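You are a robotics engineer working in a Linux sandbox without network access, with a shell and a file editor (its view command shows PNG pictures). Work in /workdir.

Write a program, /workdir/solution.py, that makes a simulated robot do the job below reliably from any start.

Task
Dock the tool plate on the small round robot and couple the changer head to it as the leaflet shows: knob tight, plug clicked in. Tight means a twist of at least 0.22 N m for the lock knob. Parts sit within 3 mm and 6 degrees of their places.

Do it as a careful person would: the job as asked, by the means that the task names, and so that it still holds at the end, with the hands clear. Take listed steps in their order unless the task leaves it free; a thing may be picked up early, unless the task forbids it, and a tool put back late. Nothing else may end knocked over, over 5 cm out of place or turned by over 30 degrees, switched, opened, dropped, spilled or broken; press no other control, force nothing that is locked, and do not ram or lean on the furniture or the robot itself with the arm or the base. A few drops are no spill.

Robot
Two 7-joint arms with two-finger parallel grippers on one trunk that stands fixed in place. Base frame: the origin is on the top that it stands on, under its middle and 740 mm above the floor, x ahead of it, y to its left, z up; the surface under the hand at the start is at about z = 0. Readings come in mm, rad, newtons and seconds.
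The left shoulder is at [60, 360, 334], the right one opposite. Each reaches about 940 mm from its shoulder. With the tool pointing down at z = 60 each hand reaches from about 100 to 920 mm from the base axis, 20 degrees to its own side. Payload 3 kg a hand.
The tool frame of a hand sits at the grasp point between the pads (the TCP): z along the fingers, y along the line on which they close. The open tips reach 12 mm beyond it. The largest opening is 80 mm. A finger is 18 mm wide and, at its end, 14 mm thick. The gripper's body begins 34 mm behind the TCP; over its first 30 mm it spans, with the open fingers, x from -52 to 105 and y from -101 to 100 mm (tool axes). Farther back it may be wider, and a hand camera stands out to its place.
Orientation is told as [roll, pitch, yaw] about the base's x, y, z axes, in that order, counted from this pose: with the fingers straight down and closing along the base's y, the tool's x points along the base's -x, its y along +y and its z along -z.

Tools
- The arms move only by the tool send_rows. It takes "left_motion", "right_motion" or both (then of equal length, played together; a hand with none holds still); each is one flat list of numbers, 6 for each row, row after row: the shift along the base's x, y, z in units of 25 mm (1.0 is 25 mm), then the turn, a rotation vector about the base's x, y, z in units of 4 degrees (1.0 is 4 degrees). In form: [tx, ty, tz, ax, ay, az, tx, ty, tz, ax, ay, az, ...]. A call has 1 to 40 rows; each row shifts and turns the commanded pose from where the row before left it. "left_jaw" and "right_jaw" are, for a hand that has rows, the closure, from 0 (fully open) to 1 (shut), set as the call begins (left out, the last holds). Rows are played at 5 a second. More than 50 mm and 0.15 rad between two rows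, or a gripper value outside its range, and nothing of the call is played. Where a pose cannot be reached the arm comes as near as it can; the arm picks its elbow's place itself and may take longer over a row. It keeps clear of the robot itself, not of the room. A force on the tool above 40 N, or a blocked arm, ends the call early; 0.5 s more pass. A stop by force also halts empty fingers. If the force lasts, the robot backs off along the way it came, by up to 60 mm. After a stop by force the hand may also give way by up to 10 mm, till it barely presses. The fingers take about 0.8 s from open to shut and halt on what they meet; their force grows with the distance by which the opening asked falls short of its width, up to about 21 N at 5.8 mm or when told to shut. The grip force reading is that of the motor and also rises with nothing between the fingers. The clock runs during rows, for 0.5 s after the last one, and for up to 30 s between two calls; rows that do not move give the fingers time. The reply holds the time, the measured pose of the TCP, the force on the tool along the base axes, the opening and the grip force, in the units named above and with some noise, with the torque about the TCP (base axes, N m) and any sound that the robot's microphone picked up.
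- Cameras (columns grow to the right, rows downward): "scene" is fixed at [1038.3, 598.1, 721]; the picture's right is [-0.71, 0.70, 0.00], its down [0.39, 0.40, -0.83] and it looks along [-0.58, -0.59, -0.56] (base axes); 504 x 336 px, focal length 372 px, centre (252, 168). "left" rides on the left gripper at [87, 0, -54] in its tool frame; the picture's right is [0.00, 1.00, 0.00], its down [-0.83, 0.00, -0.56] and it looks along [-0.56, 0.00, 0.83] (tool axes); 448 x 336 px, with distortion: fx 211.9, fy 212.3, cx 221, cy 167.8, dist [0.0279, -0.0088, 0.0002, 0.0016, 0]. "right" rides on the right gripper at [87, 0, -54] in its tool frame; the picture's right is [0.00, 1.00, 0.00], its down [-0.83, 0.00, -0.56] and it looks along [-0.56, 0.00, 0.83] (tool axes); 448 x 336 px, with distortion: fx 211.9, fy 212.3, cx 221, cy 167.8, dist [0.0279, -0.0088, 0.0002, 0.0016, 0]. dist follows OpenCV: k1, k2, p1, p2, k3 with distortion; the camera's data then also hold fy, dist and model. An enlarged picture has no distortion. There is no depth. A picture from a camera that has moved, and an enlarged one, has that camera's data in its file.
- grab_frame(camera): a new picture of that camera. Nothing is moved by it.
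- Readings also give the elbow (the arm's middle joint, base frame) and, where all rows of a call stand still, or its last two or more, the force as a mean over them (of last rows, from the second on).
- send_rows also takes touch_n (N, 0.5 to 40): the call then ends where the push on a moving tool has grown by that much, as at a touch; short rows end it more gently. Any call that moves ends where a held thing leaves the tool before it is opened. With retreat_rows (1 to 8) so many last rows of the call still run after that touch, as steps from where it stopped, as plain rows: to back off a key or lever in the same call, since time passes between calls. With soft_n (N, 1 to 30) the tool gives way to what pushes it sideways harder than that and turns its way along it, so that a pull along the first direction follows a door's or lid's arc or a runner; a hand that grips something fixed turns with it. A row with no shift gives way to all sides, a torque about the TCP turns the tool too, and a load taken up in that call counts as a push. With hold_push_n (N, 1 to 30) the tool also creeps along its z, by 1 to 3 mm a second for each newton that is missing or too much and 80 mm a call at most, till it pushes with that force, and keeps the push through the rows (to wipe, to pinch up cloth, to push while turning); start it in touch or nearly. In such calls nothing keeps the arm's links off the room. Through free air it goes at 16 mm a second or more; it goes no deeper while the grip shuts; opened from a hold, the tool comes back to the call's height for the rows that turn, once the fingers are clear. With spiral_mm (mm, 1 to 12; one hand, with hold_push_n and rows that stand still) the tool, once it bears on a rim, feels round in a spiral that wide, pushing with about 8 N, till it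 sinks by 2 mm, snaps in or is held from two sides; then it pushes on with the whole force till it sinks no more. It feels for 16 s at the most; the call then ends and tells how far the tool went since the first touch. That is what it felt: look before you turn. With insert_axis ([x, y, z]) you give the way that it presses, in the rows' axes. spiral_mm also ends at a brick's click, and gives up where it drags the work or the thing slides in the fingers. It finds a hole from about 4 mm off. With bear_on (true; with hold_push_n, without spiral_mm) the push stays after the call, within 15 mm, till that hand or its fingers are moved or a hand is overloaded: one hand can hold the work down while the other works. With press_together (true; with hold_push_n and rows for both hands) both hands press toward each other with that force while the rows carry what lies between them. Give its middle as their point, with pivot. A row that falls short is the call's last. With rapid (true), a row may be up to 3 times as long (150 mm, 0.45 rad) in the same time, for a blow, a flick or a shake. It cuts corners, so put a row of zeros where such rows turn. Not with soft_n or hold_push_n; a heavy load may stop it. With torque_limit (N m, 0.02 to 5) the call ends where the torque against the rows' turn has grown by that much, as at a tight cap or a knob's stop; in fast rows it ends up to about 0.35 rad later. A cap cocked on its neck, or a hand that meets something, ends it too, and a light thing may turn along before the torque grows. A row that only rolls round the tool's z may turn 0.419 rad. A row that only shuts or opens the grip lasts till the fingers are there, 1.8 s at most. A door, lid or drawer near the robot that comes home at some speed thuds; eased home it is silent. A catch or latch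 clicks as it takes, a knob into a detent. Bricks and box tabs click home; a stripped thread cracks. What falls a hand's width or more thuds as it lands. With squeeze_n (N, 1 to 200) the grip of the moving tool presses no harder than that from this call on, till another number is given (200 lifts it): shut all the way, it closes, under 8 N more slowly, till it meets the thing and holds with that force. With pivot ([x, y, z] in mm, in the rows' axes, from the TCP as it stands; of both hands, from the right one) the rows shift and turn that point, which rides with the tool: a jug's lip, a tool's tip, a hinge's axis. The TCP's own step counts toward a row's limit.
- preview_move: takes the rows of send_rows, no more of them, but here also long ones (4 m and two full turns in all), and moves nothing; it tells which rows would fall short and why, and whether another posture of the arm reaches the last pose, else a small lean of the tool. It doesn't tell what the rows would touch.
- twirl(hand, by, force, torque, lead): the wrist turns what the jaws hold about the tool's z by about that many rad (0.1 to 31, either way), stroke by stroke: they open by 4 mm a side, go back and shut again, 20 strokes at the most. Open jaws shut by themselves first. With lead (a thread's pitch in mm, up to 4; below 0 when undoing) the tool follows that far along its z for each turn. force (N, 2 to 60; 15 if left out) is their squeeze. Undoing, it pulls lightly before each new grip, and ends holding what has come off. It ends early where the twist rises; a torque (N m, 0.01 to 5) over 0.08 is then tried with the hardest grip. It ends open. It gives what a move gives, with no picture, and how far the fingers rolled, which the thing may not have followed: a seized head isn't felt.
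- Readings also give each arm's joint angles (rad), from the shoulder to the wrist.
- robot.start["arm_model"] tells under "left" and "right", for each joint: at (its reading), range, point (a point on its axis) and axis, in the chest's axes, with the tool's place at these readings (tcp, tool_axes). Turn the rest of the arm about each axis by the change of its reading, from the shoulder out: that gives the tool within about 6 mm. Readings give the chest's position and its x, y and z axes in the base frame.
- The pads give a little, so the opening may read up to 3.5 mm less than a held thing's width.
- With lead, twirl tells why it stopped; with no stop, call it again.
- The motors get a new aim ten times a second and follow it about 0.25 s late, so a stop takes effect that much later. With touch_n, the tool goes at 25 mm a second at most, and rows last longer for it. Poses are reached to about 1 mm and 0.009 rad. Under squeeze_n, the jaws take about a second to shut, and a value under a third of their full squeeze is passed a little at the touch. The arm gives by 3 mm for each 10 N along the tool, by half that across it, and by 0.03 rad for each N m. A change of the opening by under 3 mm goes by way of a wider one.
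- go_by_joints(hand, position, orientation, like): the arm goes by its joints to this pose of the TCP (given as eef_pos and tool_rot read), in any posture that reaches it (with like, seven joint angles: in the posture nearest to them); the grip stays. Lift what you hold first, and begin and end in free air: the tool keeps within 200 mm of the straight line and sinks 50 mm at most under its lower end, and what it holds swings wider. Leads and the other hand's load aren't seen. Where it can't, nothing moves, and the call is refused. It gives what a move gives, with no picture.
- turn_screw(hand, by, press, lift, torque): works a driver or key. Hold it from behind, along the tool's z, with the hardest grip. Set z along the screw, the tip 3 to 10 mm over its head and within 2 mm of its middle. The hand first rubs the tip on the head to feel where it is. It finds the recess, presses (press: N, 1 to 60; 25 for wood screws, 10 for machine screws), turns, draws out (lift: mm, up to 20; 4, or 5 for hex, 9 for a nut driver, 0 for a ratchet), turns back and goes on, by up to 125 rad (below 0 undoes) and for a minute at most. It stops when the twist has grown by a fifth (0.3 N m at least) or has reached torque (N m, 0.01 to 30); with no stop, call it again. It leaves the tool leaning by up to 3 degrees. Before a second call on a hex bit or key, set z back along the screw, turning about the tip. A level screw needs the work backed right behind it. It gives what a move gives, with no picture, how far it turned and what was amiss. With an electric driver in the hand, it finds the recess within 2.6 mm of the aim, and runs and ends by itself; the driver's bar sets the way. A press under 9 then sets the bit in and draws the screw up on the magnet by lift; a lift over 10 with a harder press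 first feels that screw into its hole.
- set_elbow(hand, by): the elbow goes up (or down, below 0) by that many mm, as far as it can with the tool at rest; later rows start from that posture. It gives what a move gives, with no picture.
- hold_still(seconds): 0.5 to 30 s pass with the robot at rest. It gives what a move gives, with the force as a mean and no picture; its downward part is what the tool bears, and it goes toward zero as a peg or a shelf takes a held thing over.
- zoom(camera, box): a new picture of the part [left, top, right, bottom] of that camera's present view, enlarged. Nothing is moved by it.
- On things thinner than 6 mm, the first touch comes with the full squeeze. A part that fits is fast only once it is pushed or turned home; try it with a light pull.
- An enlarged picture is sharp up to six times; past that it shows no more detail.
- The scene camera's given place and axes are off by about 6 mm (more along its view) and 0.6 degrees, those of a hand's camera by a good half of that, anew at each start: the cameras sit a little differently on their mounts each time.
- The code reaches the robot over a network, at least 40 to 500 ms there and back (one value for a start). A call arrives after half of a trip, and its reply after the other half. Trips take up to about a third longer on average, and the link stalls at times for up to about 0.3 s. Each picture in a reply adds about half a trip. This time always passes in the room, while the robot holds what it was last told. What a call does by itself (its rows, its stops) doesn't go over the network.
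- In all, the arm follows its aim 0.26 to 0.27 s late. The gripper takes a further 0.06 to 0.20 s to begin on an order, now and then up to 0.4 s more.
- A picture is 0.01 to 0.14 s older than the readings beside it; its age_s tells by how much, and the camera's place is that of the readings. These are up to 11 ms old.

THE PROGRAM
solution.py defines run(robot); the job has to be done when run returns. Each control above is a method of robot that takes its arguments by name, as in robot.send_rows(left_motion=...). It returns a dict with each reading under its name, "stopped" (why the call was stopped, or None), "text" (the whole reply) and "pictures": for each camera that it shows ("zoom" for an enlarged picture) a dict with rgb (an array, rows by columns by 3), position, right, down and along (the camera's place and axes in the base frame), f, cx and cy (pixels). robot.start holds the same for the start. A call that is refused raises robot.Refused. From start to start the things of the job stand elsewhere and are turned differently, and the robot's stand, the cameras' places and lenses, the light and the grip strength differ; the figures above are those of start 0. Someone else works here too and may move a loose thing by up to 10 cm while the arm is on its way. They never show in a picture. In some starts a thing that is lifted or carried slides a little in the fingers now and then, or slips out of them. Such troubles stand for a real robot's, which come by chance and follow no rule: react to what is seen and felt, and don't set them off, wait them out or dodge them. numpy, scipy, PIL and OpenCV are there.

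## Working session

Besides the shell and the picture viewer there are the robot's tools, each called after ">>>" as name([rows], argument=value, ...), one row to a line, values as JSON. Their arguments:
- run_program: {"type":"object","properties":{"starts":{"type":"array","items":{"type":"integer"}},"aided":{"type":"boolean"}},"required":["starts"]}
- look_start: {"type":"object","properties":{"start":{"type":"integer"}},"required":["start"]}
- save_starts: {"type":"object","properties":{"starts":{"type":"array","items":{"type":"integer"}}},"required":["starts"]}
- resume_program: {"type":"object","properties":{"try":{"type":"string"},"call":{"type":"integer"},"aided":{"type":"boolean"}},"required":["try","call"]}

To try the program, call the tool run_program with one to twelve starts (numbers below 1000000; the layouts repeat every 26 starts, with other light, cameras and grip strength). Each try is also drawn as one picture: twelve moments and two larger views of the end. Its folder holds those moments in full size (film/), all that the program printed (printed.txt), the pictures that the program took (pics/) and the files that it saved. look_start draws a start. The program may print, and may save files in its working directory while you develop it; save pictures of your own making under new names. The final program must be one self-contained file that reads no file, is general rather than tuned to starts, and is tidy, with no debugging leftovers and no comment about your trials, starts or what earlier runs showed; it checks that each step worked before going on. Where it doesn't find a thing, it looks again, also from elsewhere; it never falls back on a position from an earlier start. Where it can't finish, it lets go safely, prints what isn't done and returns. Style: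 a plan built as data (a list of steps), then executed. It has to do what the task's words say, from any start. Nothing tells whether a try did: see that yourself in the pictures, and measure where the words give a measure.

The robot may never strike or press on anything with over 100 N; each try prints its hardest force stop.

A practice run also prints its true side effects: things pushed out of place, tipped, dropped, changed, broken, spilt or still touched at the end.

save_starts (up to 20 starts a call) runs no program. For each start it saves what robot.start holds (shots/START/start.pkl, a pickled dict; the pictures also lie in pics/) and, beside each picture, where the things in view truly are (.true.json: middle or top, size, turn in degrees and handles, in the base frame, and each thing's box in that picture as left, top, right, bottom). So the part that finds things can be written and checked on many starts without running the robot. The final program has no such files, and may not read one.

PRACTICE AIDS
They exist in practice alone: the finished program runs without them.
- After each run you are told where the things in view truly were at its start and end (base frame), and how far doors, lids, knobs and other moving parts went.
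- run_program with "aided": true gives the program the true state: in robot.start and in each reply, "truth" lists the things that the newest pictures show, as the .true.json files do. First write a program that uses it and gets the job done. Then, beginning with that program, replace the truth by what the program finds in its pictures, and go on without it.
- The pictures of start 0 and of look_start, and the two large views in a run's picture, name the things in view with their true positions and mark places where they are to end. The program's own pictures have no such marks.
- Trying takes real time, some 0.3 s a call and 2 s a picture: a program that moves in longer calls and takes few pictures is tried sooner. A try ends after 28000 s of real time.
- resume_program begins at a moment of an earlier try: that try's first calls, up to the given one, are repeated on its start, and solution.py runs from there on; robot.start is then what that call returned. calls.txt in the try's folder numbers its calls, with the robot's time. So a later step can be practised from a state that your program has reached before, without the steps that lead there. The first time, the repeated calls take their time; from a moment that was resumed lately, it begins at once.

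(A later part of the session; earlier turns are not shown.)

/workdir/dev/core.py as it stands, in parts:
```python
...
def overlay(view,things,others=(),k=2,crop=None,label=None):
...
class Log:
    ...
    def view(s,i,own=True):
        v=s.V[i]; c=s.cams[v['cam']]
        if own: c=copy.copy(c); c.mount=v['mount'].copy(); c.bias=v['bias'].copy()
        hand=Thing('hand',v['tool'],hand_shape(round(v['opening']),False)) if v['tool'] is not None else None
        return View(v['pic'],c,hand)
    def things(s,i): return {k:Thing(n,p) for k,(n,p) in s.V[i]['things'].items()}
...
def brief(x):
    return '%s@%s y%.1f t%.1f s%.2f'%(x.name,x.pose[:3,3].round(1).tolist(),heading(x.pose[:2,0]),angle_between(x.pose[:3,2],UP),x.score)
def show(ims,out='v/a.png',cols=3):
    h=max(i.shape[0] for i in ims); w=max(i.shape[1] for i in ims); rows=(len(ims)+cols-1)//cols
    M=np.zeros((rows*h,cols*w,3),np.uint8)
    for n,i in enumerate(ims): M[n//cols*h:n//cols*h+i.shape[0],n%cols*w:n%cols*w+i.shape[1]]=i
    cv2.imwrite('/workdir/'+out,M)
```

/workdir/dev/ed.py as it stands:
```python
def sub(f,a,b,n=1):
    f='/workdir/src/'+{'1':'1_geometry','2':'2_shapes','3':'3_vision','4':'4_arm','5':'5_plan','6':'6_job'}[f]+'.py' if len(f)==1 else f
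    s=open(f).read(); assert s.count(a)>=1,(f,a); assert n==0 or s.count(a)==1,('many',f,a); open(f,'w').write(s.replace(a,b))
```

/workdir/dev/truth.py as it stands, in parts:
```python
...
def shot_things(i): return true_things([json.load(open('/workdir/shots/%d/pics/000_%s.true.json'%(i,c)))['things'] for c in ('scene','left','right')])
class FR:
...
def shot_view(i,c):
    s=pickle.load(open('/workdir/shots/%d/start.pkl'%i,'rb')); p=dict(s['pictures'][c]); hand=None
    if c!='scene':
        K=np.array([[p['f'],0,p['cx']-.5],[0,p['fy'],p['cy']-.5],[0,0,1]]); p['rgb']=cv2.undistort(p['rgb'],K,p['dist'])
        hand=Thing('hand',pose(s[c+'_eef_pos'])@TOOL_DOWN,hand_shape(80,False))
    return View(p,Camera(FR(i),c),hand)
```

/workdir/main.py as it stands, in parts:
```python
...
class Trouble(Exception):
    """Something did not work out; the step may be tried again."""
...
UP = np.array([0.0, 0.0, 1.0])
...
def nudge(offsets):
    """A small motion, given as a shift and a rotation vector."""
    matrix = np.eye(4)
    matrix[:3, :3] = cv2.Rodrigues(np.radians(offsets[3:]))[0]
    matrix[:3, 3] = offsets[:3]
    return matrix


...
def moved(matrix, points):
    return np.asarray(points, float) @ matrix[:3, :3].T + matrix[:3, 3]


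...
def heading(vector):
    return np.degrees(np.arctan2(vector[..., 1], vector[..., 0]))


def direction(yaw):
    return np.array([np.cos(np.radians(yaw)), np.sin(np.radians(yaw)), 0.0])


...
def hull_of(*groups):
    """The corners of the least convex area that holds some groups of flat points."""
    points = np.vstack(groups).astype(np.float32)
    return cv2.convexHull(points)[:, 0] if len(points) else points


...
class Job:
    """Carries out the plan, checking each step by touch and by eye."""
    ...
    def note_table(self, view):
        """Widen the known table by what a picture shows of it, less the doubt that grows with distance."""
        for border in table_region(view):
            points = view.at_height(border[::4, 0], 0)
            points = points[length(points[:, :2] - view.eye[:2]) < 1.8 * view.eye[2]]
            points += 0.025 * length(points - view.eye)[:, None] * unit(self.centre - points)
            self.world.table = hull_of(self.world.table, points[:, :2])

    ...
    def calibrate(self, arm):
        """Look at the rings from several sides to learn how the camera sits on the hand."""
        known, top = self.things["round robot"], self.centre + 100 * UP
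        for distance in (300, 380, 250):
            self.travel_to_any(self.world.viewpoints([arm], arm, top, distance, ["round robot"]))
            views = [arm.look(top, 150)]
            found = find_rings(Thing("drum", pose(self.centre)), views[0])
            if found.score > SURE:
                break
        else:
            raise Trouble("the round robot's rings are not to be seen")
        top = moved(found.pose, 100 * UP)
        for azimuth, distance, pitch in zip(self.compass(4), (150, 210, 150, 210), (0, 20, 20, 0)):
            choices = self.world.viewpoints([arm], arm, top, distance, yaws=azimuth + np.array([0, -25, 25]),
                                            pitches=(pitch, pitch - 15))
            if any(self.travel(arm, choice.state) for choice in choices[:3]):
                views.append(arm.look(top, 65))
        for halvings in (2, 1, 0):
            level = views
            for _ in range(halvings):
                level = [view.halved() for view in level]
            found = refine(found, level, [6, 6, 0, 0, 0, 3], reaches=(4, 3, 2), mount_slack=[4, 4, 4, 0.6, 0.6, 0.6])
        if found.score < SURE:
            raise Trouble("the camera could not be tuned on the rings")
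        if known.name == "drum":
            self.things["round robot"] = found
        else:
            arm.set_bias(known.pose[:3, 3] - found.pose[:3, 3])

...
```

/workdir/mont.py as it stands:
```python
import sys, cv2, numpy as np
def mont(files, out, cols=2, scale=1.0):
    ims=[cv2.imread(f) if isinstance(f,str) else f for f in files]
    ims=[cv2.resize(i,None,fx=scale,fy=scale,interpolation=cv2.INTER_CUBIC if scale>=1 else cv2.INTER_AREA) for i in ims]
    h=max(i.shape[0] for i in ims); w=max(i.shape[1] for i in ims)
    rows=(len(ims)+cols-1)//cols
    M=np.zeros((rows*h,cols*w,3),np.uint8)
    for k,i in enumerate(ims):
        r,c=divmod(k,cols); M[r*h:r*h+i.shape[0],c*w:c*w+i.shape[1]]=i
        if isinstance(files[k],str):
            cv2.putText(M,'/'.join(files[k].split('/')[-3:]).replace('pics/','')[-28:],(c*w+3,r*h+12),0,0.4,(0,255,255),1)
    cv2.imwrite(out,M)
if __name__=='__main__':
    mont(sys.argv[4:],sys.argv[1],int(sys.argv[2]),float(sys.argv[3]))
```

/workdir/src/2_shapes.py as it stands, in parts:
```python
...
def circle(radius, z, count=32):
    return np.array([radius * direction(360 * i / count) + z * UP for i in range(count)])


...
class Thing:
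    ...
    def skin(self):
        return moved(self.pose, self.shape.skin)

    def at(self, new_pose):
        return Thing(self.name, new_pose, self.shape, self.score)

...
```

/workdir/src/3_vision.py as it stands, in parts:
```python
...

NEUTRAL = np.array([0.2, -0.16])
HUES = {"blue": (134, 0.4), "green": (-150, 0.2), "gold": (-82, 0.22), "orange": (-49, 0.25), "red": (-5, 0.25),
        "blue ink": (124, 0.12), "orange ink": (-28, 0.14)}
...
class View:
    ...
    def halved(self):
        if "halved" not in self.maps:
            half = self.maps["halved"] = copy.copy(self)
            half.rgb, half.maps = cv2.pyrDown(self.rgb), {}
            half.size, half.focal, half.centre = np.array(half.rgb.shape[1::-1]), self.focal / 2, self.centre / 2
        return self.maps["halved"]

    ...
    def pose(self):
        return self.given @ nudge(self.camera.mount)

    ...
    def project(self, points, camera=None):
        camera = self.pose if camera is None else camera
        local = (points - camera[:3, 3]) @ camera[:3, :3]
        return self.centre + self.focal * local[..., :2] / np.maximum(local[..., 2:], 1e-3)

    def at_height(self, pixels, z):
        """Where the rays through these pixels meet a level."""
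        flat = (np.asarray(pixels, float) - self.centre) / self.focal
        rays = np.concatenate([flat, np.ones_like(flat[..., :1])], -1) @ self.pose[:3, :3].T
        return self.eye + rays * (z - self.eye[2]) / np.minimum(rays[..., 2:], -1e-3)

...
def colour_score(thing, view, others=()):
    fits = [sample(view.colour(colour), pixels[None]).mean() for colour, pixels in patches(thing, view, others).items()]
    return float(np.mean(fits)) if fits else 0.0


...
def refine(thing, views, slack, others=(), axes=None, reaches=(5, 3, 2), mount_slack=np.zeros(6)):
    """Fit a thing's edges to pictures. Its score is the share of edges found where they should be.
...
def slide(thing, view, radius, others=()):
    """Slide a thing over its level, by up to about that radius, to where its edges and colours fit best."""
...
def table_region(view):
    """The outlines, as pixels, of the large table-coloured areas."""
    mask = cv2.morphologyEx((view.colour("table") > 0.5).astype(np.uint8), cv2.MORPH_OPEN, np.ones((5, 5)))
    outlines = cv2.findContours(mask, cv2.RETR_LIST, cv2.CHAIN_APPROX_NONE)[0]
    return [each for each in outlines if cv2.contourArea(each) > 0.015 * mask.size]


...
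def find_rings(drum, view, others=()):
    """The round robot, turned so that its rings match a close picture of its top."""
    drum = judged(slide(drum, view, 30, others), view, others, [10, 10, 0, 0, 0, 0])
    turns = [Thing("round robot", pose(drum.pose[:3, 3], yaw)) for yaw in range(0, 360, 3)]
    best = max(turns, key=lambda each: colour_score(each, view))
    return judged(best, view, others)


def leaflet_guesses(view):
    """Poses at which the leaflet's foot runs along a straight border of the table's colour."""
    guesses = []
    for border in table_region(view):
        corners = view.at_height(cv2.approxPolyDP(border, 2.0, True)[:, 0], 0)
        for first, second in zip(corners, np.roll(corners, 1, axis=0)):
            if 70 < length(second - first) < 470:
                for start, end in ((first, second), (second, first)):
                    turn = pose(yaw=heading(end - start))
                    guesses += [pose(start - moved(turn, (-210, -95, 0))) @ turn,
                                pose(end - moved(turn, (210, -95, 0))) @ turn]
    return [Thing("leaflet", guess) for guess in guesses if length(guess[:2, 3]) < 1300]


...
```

```bash
cd /workdir && cat > tr.sh <<'EOF'
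#!/bin/bash
# usage: tr.sh run_start [from] [to]
awk -v a=${2:-0} -v b=${3:-99999} '/Traceback/{exit} $1+0>=a && $1+0<=b' runs/$1*/dev.txt | sed -E "s/send_ //; s/ \{\}//; s/(left|right)_jaw/jaw/; s/'//g; s/ +/ /g; s/ q *$//" | cut -c1-${W:-200}
EOF
chmod +x tr.sh; ./tr.sh 010_start0; echo; ./tr.sh 010_start4; echo; ./tr.sh 010_start2
```

```text
 0.0 prepare
 0.0 pic 0 scene
 0.0 survey 0.0
 0.0 l 6 {jaw: 0.0} [505.2, -27.4, 369.6] [0.3, -12.1, -20.0] F [0.1, 0.6, -0.4] w 80.1
 5.9 pic 1 left
 5.9 pic 2 left
 5.9 survey -90.0
 5.9 preview: left hand would fall short: row 10 (row 10: the arm would meet the other arm; short by 4.0 mm and 0.017 rad; no clear posture reaches the last pose from here; it does with the tool turne
 5.9 l 7 {jaw: 0.0} [329.2, -198.2, 373.6] [0.0, -11.9, -70.1] F [-0.5, -0.4, -0.5] w 80.1
 9.9 pic 3 left
 9.9 pic 4 left
 9.9 survey -180.0
 9.9 l 15 {jaw: 0.0} [272.6, -79.7, 372.5] [0.0, -12.2, 179.8] F [1.2, -1.1, -0.2] w 80.1 q [0.6, -0.2, 0.4, 2.1, 0.3, 1.3, -2.2] 
 14.8 pic 5 left
 14.8 pic 6 left
 14.8 survey -270.0
 14.8 preview: right hand would fall short: row 8, 9, 10, 11, 12, 13 (row 8: the arm would meet the other arm; short by 7.0 mm and 0.035 rad; no clear posture reaches the last pose from here)
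 14.8 preview: right hand would fall short: row 6, 7, 8, 9, 10 (row 6: the arm would meet the other arm; short by 20.0 mm and 0.07 rad; no clear posture reaches the last pose from here)
 14.8 preview: right hand would fall short: row 11, 13, 14, 15 (row 11: the arm would meet the other arm; short by 17.0 mm and 0.087 rad; no clear posture reaches the last pose from here; it does with
 14.8 preview: right hand would fall short: row 7, 8, 9, 10, 11, 12, 13 (row 7: the arm would meet the other arm; short by 12.0 mm and 0.035 rad; no clear posture reaches the last pose from here)
 14.8 note_leaflet 
 14.8 => note_leaflet leaflet@[734.3, -380.1, 0.0] y-172.0 t0.0 s162.21 cpu 10.3
 14.8 calibrate left
 14.8 l 13 [381.5, -5.5, 316.3] [-0.2, -14.9, -90.0] F [-0.1, 0.1, 0.8] w 80.1 q [0.4, -0.3, 0.4, 2.4, 0.4, 0.8, -1.0] 
 32.0 pic 7 left
 32.0 l 16 [434.0, -67.3, 187.5] [0.2, -0.1, 25.3] F [0.0, 0.4, 0.0] w 80.1 q [0.3, 0.3, 0.5, 2.1, -0.2, 0.8, 1.4] 
 37.4 pic 8 left
 37.4 l 13 [415.2, -104.5, 241.8] [-0.1, 5.0, -65.0] F [0.0, -0.2, -1.3] w 80.1 q [0.2, 0.3, 0.8, 2.0, -0.3, 1.0, -0.0] 
 41.5 pic 9 left
 41.5 l 19 [366.2, -64.3, 182.2] [0.0, 5.2, 154.9] F [-0.5, 0.2, -0.4] w 80.1 q [-0.3, 0.4, 1.2, 2.3, -0.7, 0.7, -2.1] 
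 46.8 pic 10 left
 46.8 l 6 [397.9, -68.4, 243.2] [0.0, 0.1, 114.8] F [1.3, -0.6, -0.1] w 80.1
 49.4 pic 11 left
 49.4 => calibrate round robot@[401.5, -80.6, 0.0] y-179.7 t0.0 s0.55 mount [ 0.57 -0.62 5.4 0.17 -0.13 -0.71] bias [0. 0. 0.] cpu 3.4
 49.4 calibrate right
 49.4 preview: right hand would fall short: row 4, 5, 6, 7 (row 4: the arm would meet the other arm; short by 16.0 mm and 0.0 rad; no clear posture reaches the last pose from here)
 49.4 preview: right hand would fall short: row 4, 5, 6 (row 4: the arm would meet the other arm; short by 45.0 mm and 0.087 rad; no clear posture reaches the last pose from here)
 49.4 preview: right hand would fall short: row 5, 6, 7 (row 5: the arm would meet the other arm; short by 32.0 mm and 0.052 rad; no clear posture reaches the last pose from here)
 49.4 preview: right hand would fall short: row 5, 6, 7, 8 (row 5: the arm would meet the other arm; short by 25.0 mm and 0.105 rad; no clear posture reaches the last pose from here)
 49.4 preview: right hand would fall short: row 10, 11, 12 (row 10: the arm would meet the other arm; short by 21.0 mm and 0.14 rad; no clear posture reaches the last pose from here)
 49.4 TROUBLE calibrate no clear way for the arm
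 49.4 TROUBLE prepare no clear way for the arm

 0.0 prepare
 0.0 pic 0 scene
 0.0 survey -90.0
 0.0 preview: left hand would fall short: row 13 (row 13: the arm would meet the other arm; short by 10.0 mm and 0.052 rad; no clear posture reaches the last pose from here; it does with the tool turn
 0.0 preview: left hand would fall short: row 10 (row 10: the arm would meet the other arm; short by 9.0 mm and 0.035 rad; no clear posture reaches the last pose from here; it does with the tool turne
 0.0 preview: left hand would fall short: row 14, 15 (row 14: the arm would meet the other arm; short by 14.0 mm and 0.087 rad; no clear posture reaches the last pose from here; it does with the tool 
 0.0 survey 0.0
 0.0 r 6 {jaw: 0.0} [582.9, -186.4, 395.9] [-0.2, 0.1, 0.0] F [-0.3, 0.3, 0.0] w 79.9
 7.7 pic 1 right
 7.7 pic 2 right
 7.7 survey 90.0
 7.7 preview: right hand would fall short: row 4, 5, 6, 7, 8, 9, 10, 11, 12 (row 4: the arm would meet the other arm; short by 15.0 mm and 0.087 rad; no clear posture reaches the last pose from here)
 7.7 preview: right hand would fall short: row 3, 4, 5, 6, 7, 8, 9, 10 (row 3: the arm would meet the other arm; short by 14.0 mm and 0.052 rad; no clear posture reaches the last pose from here)
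 7.7 preview: right hand would fall short: row 5, 6, 7, 8, 9, 10, 11, 12, 13, 14, 15 (row 5: the arm would meet the other arm; short by 11.0 mm and 0.087 rad; no clear posture reaches the last pose fr
 7.7 r 15 {jaw: 0.0} [510.6, -121.3, 385.7] [-0.3, -8.0, 67.1] F [4.4, -1.0, 0.7] w 79.0 q [0.2, -0.2, 0.2, 2.2, 0.2, 1.1, -0.8] stopped in row 11 (left hand): the force on the tool passed its limit a
 14.4 TROUBLE survey stopped in row 11 (left hand): the force on the tool passed its limit at 46 N (the readings are from after the stop); the commanded pose is now the measured one
 14.4 TROUBLE prepare stopped in row 11 (left hand): the force on the tool passed its limit at 46 N (the readings are from after the stop); the commanded pose is now the measured one

 0.0 prepare
 0.0 pic 0 scene
 0.0 survey -90.0
 0.0 preview: left hand would fall short: row 14, 15, 16, 17 (row 14: the arm would meet the other arm; short by 39.0 mm and 0.087 rad; no clear posture reaches the last pose from here)
 0.0 preview: left hand would fall short: row 12, 13, 14, 15, 16, 17 (row 12: the arm would meet the other arm; short by 11.0 mm and 0.017 rad; no clear posture reaches the last pose from here)
 0.0 preview: left hand would fall short: row 12, 13, 14, 15 (row 12: the arm would meet the other arm; short by 18.0 mm and 0.052 rad; no clear posture reaches the last pose from here)
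 0.0 preview: left hand would fall short: row 9, 10, 11, 12, 13, 14, 15 (row 9: the arm would meet the other arm; short by 16.0 mm and 0.035 rad; no clear posture reaches the last pose from here)
 0.0 survey 0.0
 0.0 r 4 {jaw: 0.0} [624.8, -55.4, 396.6] [-0.1, 0.2, 0.0] F [0.1, 0.0, -0.8] w 80.0
 8.8 pic 1 right
 8.8 pic 2 right
 8.8 survey 90.0
 8.8 r 13 {jaw: 0.0} [431.8, 54.4, 371.8] [0.2, -12.2, 89.8] F [0.3, -0.7, -0.3] w 80.0 q [0.3, -0.1, 0.5, 2.1, 0.2, 1.0, -0.9] 
 13.7 pic 3 right
 13.7 pic 4 right
 13.7 survey 180.0
 13.7 r 15 {jaw: 0.0} [312.8, -0.7, 371.2] [-0.1, -12.0, -159.9] F [0.7, -0.5, 0.4] w 80.0 q [0.5, -0.3, 0.4, 2.2, 0.2, 1.4, -2.7] 
 19.0 pic 5 right
 19.0 pic 6 right
 19.0 note_leaflet 
 19.0 => note_leaflet leaflet@[795.9, 16.6, 0.0] y90.2 t0.0 s157.92 cpu 11.6
 19.0 calibrate right
 19.0 r 4 [444.8, -46.0, 327.5] [-0.2, -0.3, -150.1] F [0.8, -0.1, 0.2] w 80.0
 33.6 pic 7 right
 33.6 r 4 [396.1, -68.2, 186.7] [0.1, 0.1, -154.8] F [0.4, -0.6, -0.1] w 80.0
 36.9 pic 8 right
 36.9 r 13 [418.7, -29.3, 240.7] [-0.1, 5.1, 114.8] F [-0.2, 0.2, 0.1] w 80.0 q [0.4, -0.0, 0.4, 2.4, -0.1, 0.8, -1.2] 
 41.3 pic 9 right
 41.3 r 12 [466.9, -36.5, 182.9] [0.1, 5.2, 25.0] F [-0.6, 0.0, 0.4] w 80.0 q [0.4, 0.2, 0.3, 2.3, -0.0, 0.8, 0.3] 
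 45.5 pic 10 right
 45.5 r 13 [434.3, -66.7, 244.1] [0.0, 0.0, -65.3] F [0.5, -0.7, 0.2] w 80.0 q [0.4, -0.1, 0.3, 2.4, 0.0, 0.8, 1.8] 
 49.9 pic 11 right
 49.9 => calibrate round robot@[429.2, -52.2, 0.0] y-89.6 t0.0 s0.57 mount [-1.97 0.21 -2.65 0.12 0.2 0.04] bias [0. 0. 0.] cpu 3.3
 49.9 calibrate left
 49.9 l 19 [429.6, 22.6, 335.0] [-0.3, -15.0, -89.8] F [-0.1, 0.1, 0.9] w 80.3 q [0.5, -0.2, 0.2, 2.4, 0.3, 0.9, -1.1] stopped in row 19 (right hand): the force on the tool passed its limit at 40 N (t
 57.0 TROUBLE calibrate stopped in row 19 (right hand): the force on the tool passed its limit at 40 N (the readings are from after the stop) (hand on the other arm); the commanded pose is now the mea
 57.0 TROUBLE prepare stopped in row 19 (right hand): the force on the tool passed its limit at 40 N (the readings are from after the stop) (hand on the other arm); the commanded pose is now the measu
```

```bash
cd /workdir && python3 -c "
import cv2,numpy as np
cv2.imwrite('v/a.png',np.vstack([cv2.imread('runs/010_start%d/film.png'%i)[600:] for i in (4,2,0)]))"
```

```text
(no output)
```

View /workdir/v/a.png

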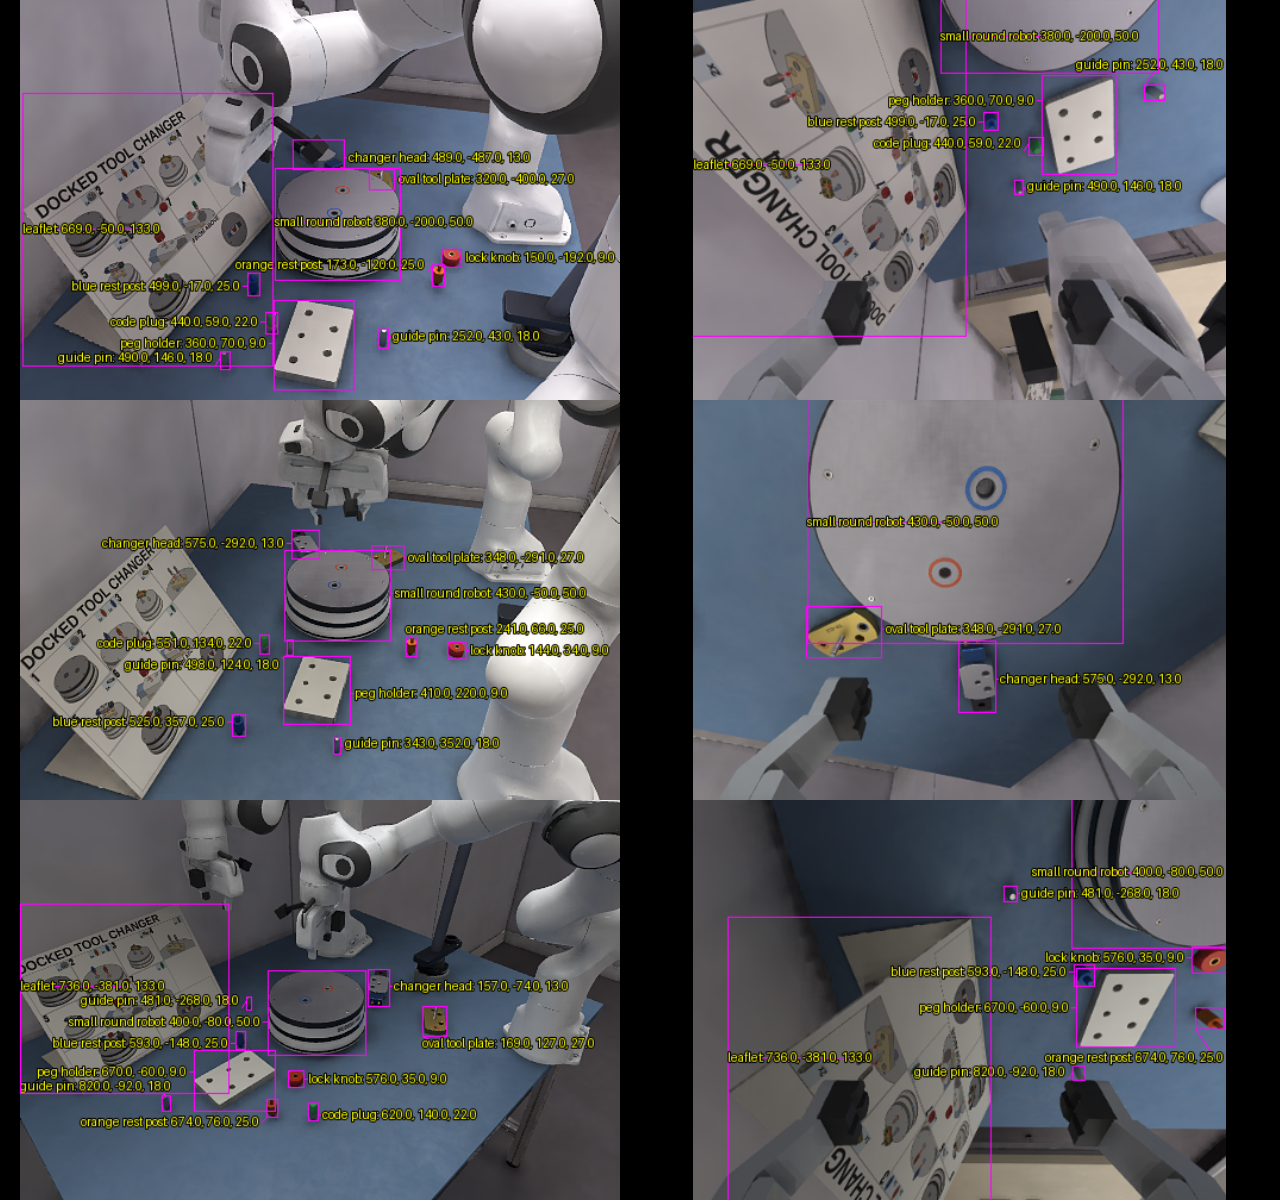

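```bash
cd /workdir && cat > dev/h1.py <<'EOF'
exec(open('/workdir/dev/core.py').read())
ims=[]
for i in range(20):
    r=FR(i); j=Job(r); T=shot_things(i); j.things['round robot']=T['round robot']
    v=shot_view(i,'scene'); j.note_table(v); t0=j.world.table.copy()
    for c in ('left','right'): j.note_table(shot_view(i,c))
    im=np.full((400,400,3),255,np.uint8); P=lambda p:np.c_[200-np.asarray(p)[...,1].reshape(-1)/5,290-np.asarray(p)[...,0].reshape(-1)/5].astype(np.int32)
    for b in table_region(v): cv2.polylines(im,[P(np.clip(v.at_height(b[:,0],0),-3000,3000))],True,(200,200,200))
    cv2.polylines(im,[P(t0)],True,(255,0,0)); cv2.polylines(im,[P(j.world.table)],True,(255,180,0)); cv2.polylines(im,[P(j.world.known_free)],True,(0,160,0))
    for t in list(T.values())+j.world.fixtures: cv2.polylines(im,[P(hull_of(t.skin[:,:2]))],True,(0,0,0))
    cv2.circle(im,tuple(P(v.eye)[0]),4,(0,0,255),-1)
    f=direction(round((heading(T['leaflet'].pose[:3,1]))/90)*90); c=T['round robot'].pose[:3,3]+480*f; s=np.cross(f,UP)*900
    cv2.polylines(im,[P([c-s,c+s])],False,(0,0,255)); cv2.putText(im,str(i),(4,16),0,.6,(0,0,0),1); cv2.rectangle(im,(0,0),(399,399),(0,0,0))
    ims.append(im)
show(ims,cols=5)
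EOF
python3 dev/h1.py
```

```text
Traceback (most recent call last):
  File "/workdir/dev/h1.py", line 12, in <module>
    f=direction(round((heading(T['leaflet'].pose[:3,1]))/90)*90); c=T['round robot'].pose[:3,3]+480*f; s=np.cross(f,UP)*900
                               ~^^^^^^^^^^^
KeyError: 'leaflet'
```

View /workdir/v/a.png

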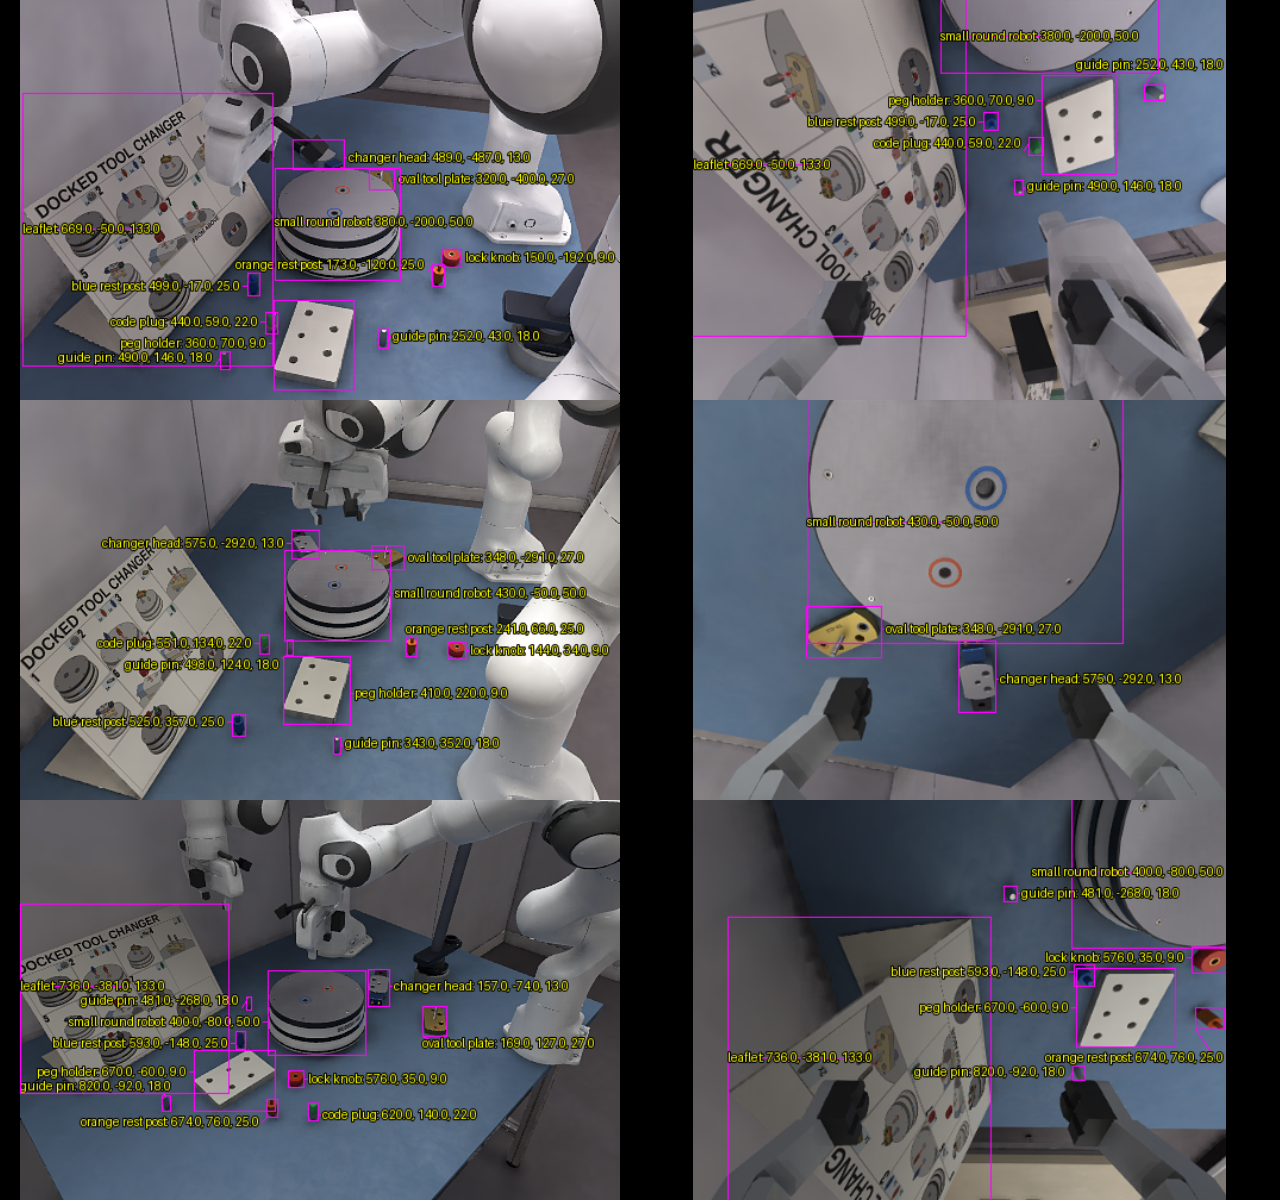

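```bash
cd /workdir && sed -i "s/f=direction(round((heading(T\['leaflet'\].pose\[:3,1\]))\/90)\*90)/f=T['round robot'].pose[:3,1]/" dev/h1.py && python3 dev/h1.py
```

```text
(no output)
```

View /workdir/v/a.png

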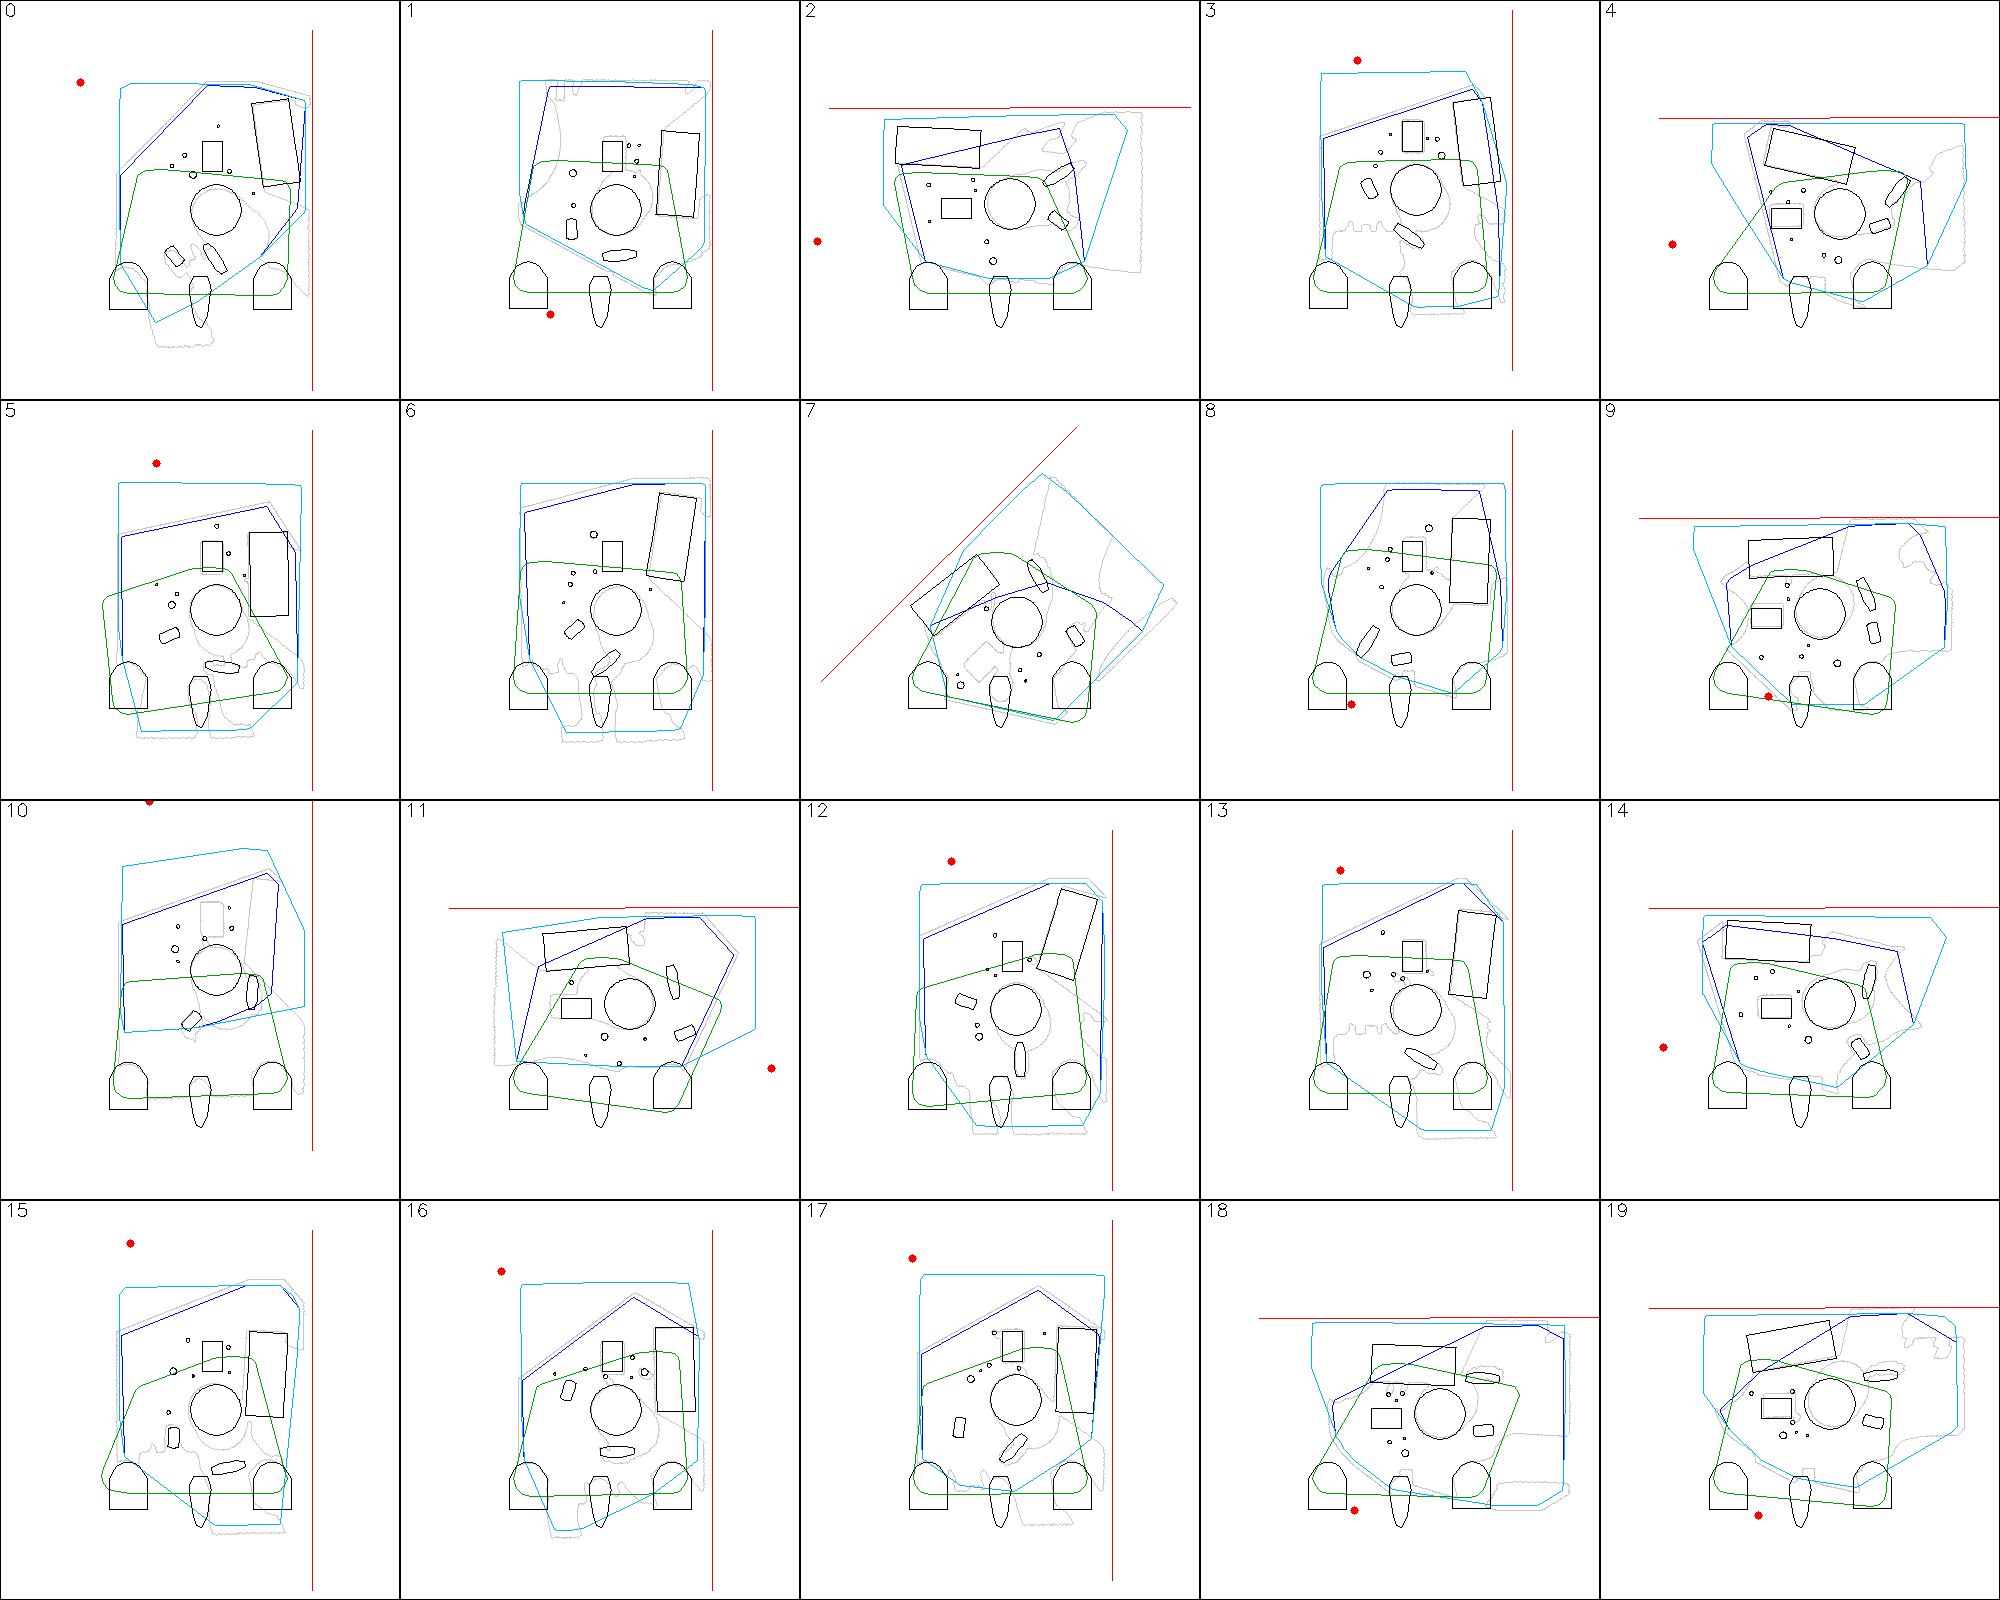

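```bash
cd /workdir && cat > /tmp/t1.py <<'EOF'
exec(open('/workdir/dev/core.py').read())
ims=[]
for run in ('010_start0','010_start2'):
    L=Log(run); V=[L.view(i,False) for i in range(7,12)]
    f=find_rings(L.things(7)['round robot'],V[0]); print(brief(f))
    for h in (2,1,0,0):
        lv=V
        for _ in range(h): lv=[v.halved() for v in lv]
        f=refine(f,lv,[6,6,0,0,0,3],reaches=(4,3,2),mount_slack=[4,4,4,.6,.6,.6]); print(h,brief(f),V[0].camera.mount.round(2))
    ims+=[overlay(v,[f],k=1) for v in V]
show(ims,cols=4)
EOF
python3 /tmp/t1.py
```

```text
round robot@[403.5, -81.0, 0.0] y179.4 t0.0 s0.69
2 round robot@[402.0, -80.8, 0.0] y179.6 t0.0 s0.71 [ 1.31 -2.06  4.2  -0.42 -0.48 -0.06]
1 round robot@[401.6, -80.7, 0.0] y180.0 t0.0 s0.65 [ 1.38 -1.49  5.04 -0.11 -0.41 -0.44]
0 round robot@[401.5, -80.6, 0.0] y-179.7 t0.0 s0.55 [ 0.57 -0.62  5.4   0.17 -0.13 -0.71]
0 round robot@[401.5, -80.6, 0.0] y-179.5 t0.0 s0.55 [ 0.5  -0.7   5.39  0.14 -0.07 -0.88]
round robot@[428.7, -53.6, 0.0] y-89.7 t0.0 s0.85
2 round robot@[429.4, -52.0, 0.0] y-89.7 t0.0 s0.71 [-1.41 -1.06 -3.62 -0.39 -0.01 -0.01]
1 round robot@[429.2, -52.0, 0.0] y-89.5 t0.0 s0.66 [-2.32 -0.06 -2.91  0.02  0.26 -0.04]
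0 round robot@[429.2, -52.2, 0.0] y-89.6 t0.0 s0.57 [-1.97  0.21 -2.65  0.12  0.2   0.04]
0 round robot@[429.3, -52.2, 0.0] y-89.7 t0.0 s0.57 [-1.95  0.17 -2.67  0.12  0.19  0.08]
```

View /workdir/v/a.png

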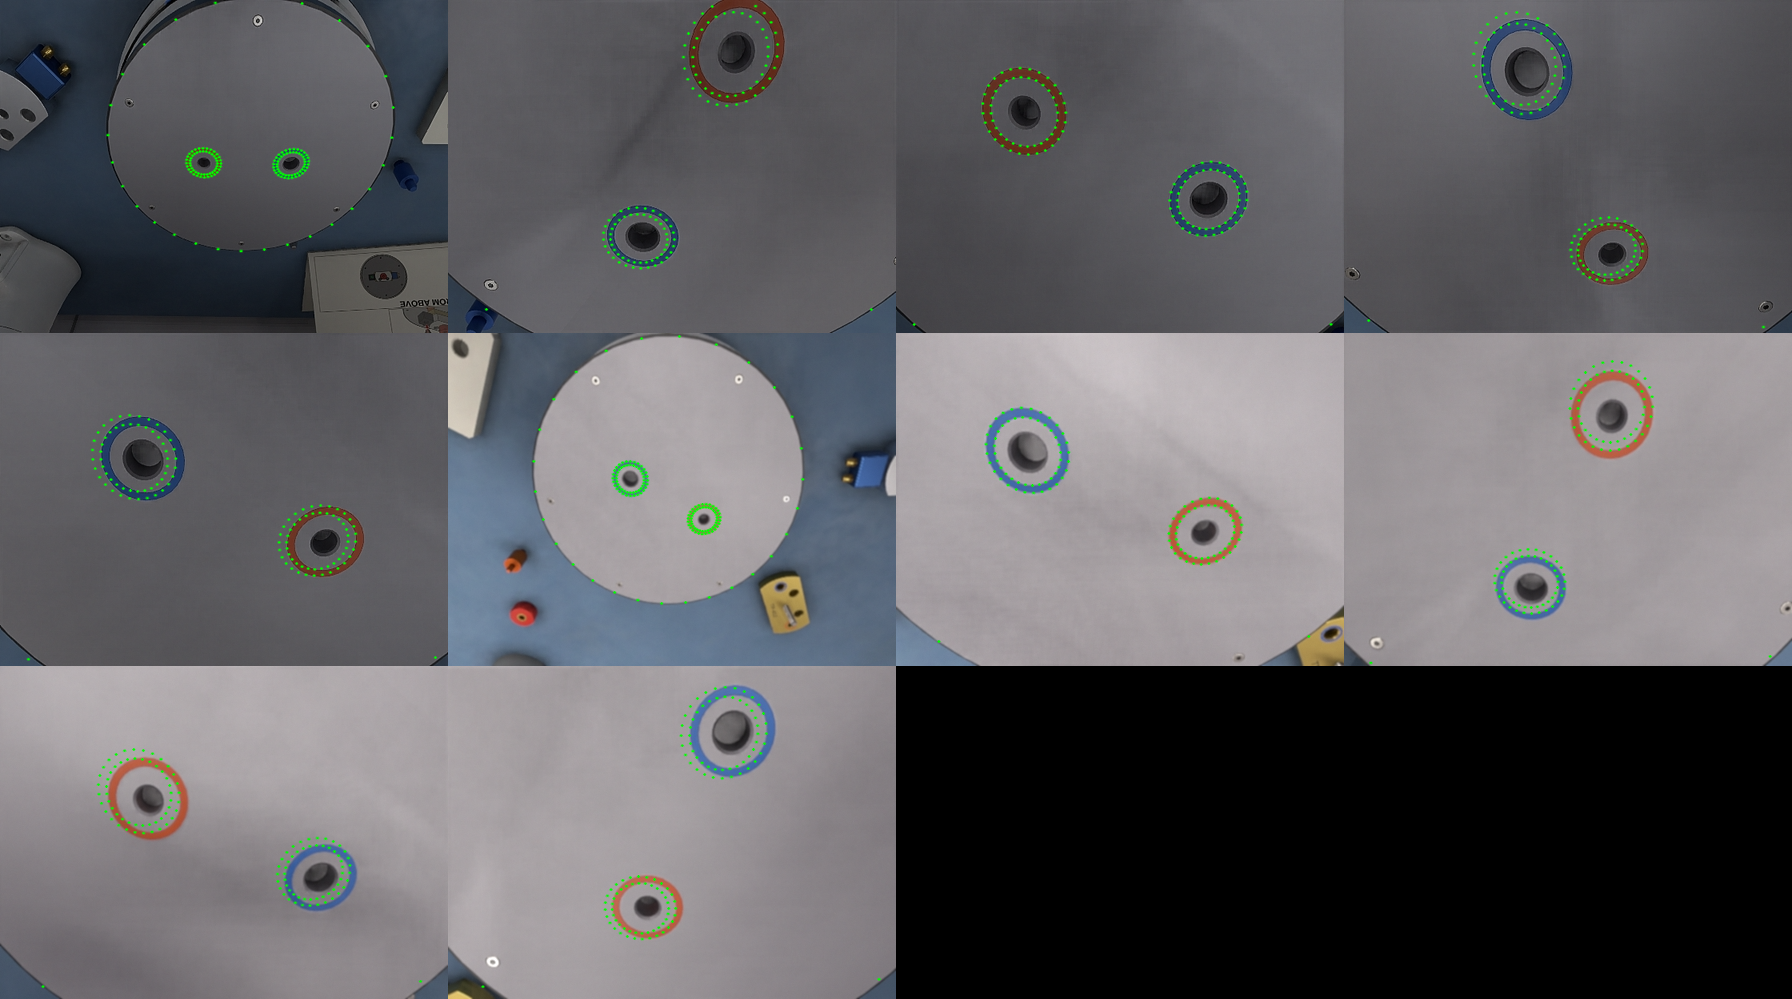

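```bash
cd /workdir && python3 - <<'EOF'
exec(open('/workdir/dev/ed.py').read())
sub('3','''def leaflet_guesses(view):''','''def tune_camera(rings, views):
    """Correct a hand camera's mount until its pictures of the round robot agree. Returns the round robot."""
    spots = np.array([mark.centre + offset for mark in rings.shape.marks[1:] for offset in circle(14, 0, 4)])
    sightings = [(view, refine(slide(rings, view, 14), [view], [4, 4, 3, 0, 0, 2])) for view in views]
    sightings = [(view, view.project(moved(seen.pose, spots))) for view, seen in sightings if seen.score > 0.6]
    if len(sightings) < 4:
        raise Trouble("too few pictures show the rings well")

    def placed(values):
        return rings.pose @ pose((values[0], values[1], 0), values[2])

    def residuals(values):
        misses = [view.project(moved(placed(values), spots), view.given @ nudge(values[3:])) - pixels
                  for view, pixels in sightings]
        return np.r_[np.ravel(misses), values[3:] / MOUNT_SLACK]

    values = least_squares(residuals, np.full(9, 1e-3), loss="soft_l1").x
    views[0].camera.mount[:] = values[3:]
    return refine(rings.at(placed(values)), views, [1, 1, 0, 0, 0, 0.5], reaches=(3, 2), mount_slack=MOUNT_SLACK / 4)


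def leaflet_guesses(view):''')
sub('3','NEUTRAL = np.array([0.2, -0.16])\n','MOUNT_SLACK = np.array([3, 3, 3, 0.4, 0.4, 0.4])\nNEUTRAL = np.array([0.2, -0.16])\n')
sub('6','''        for halvings in (2, 1, 0):
            level = views
            for _ in range(halvings):
                level = [view.halved() for view in level]
            found = refine(found, level, [6, 6, 0, 0, 0, 3], reaches=(4, 3, 2), mount_slack=[4, 4, 4, 0.6, 0.6, 0.6])
''','''        found = tune_camera(found, views)
''')
EOF
cat > /tmp/t1.py <<'EOF'
exec(open('/workdir/dev/core.py').read())
ims=[]
for run in ('010_start0','010_start2'):
    L=Log(run); V=[L.view(i,False) for i in range(7,12)]
    f=find_rings(L.things(7)['round robot'],V[0]); print(brief(f)); t=time.time()
    f=tune_camera(f,V); print(brief(f),V[0].camera.mount.round(2),time.time()-t)
    for v in V: print('   ',brief(refine(f,[v],[2,2,2,0,0,1])))
EOF
python3 /tmp/t1.py
```

```text
round robot@[403.5, -81.0, 0.0] y179.4 t0.0 s0.69Traceback (most recent call last):
  File "/tmp/t1.py", line 6, in <module>
    f=tune_camera(f,V); print(brief(f),V[0].camera.mount.round(2),time.time()-t)
  File "/workdir/src/3_vision.py", line 394, in tune_camera
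    raise Trouble("too few pictures show the rings well")
Trouble: too few pictures show the rings well
```

```bash
cd /workdir && cat > /tmp/t1.py <<'EOF'
exec(open('/workdir/dev/core.py').read())
ims=[]
for run in ('010_start0','010_start2'):
    L=Log(run); V=[L.view(i,False) for i in range(7,12)]
    f=find_rings(L.things(7)['round robot'],V[0]); print(brief(f),V[0].camera.tint); t=time.time()
    for v in V:
        s=slide(f,v,14); r=refine(s,[v],[4,4,3,0,0,2]); print('   ',brief(s),brief(r),colour_score(r,v)); ims.append(overlay(v,[s],k=1))
show(ims,cols=4)
EOF
python3 /tmp/t1.py
```

```text
round robot@[403.5, -81.0, 0.0] y179.4 t0.0 s0.69 [-0.2062521   0.19425583]
    round robot@[403.5, -81.0, 0.0] y179.4 t0.0 s1.07 round robot@[402.6, -78.2, 4.1] y179.6 t0.0 s0.97 0.9964197278022766
    round robot@[400.1, -78.3, 0.0] y179.4 t0.0 s0.93 round robot@[399.8, -78.8, 2.1] y178.3 t0.0 s0.48 0.7594987750053406
    round robot@[401.8, -81.7, 0.0] y179.4 t0.0 s1.07 round robot@[401.4, -78.9, 5.6] y179.7 t0.0 s0.96 1.0
    round robot@[396.5, -82.1, 0.0] y179.4 t0.0 s1.09 round robot@[397.5, -82.5, 1.5] y179.7 t0.0 s0.42 0.7545453310012817
    round robot@[397.7, -81.6, 0.0] y179.4 t0.0 s1.10 round robot@[398.8, -83.6, 5.4] y179.7 t0.0 s0.96 0.988987922668457
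round robot@[428.7, -53.6, 0.0] y-89.7 t0.0 s0.85 [-0.1662643   0.18243623]
    round robot@[428.7, -53.6, 0.0] y-89.7 t0.0 s1.06 round robot@[427.8, -54.0, -2.8] y-89.7 t0.0 s0.99 1.0
    round robot@[428.7, -53.6, 0.0] y-89.7 t0.0 s1.10 round robot@[428.4, -54.1, -2.1] y-89.7 t0.0 s0.99 1.0
    round robot@[426.4, -48.6, 0.0] y-89.7 t0.0 s1.05 round robot@[426.0, -48.7, -2.1] y-89.6 t0.0 s0.99 1.0
    round robot@[430.6, -43.9, 0.0] y-89.7 t0.0 s0.99 round robot@[431.3, -43.2, -2.2] y-89.6 t0.0 s0.30 0.4257700443267822
    round robot@[433.6, -51.3, 0.0] y-89.7 t0.0 s1.09 round robot@[433.7, -51.5, -1.8] y-89.6 t0.0 s0.99 1.0
```

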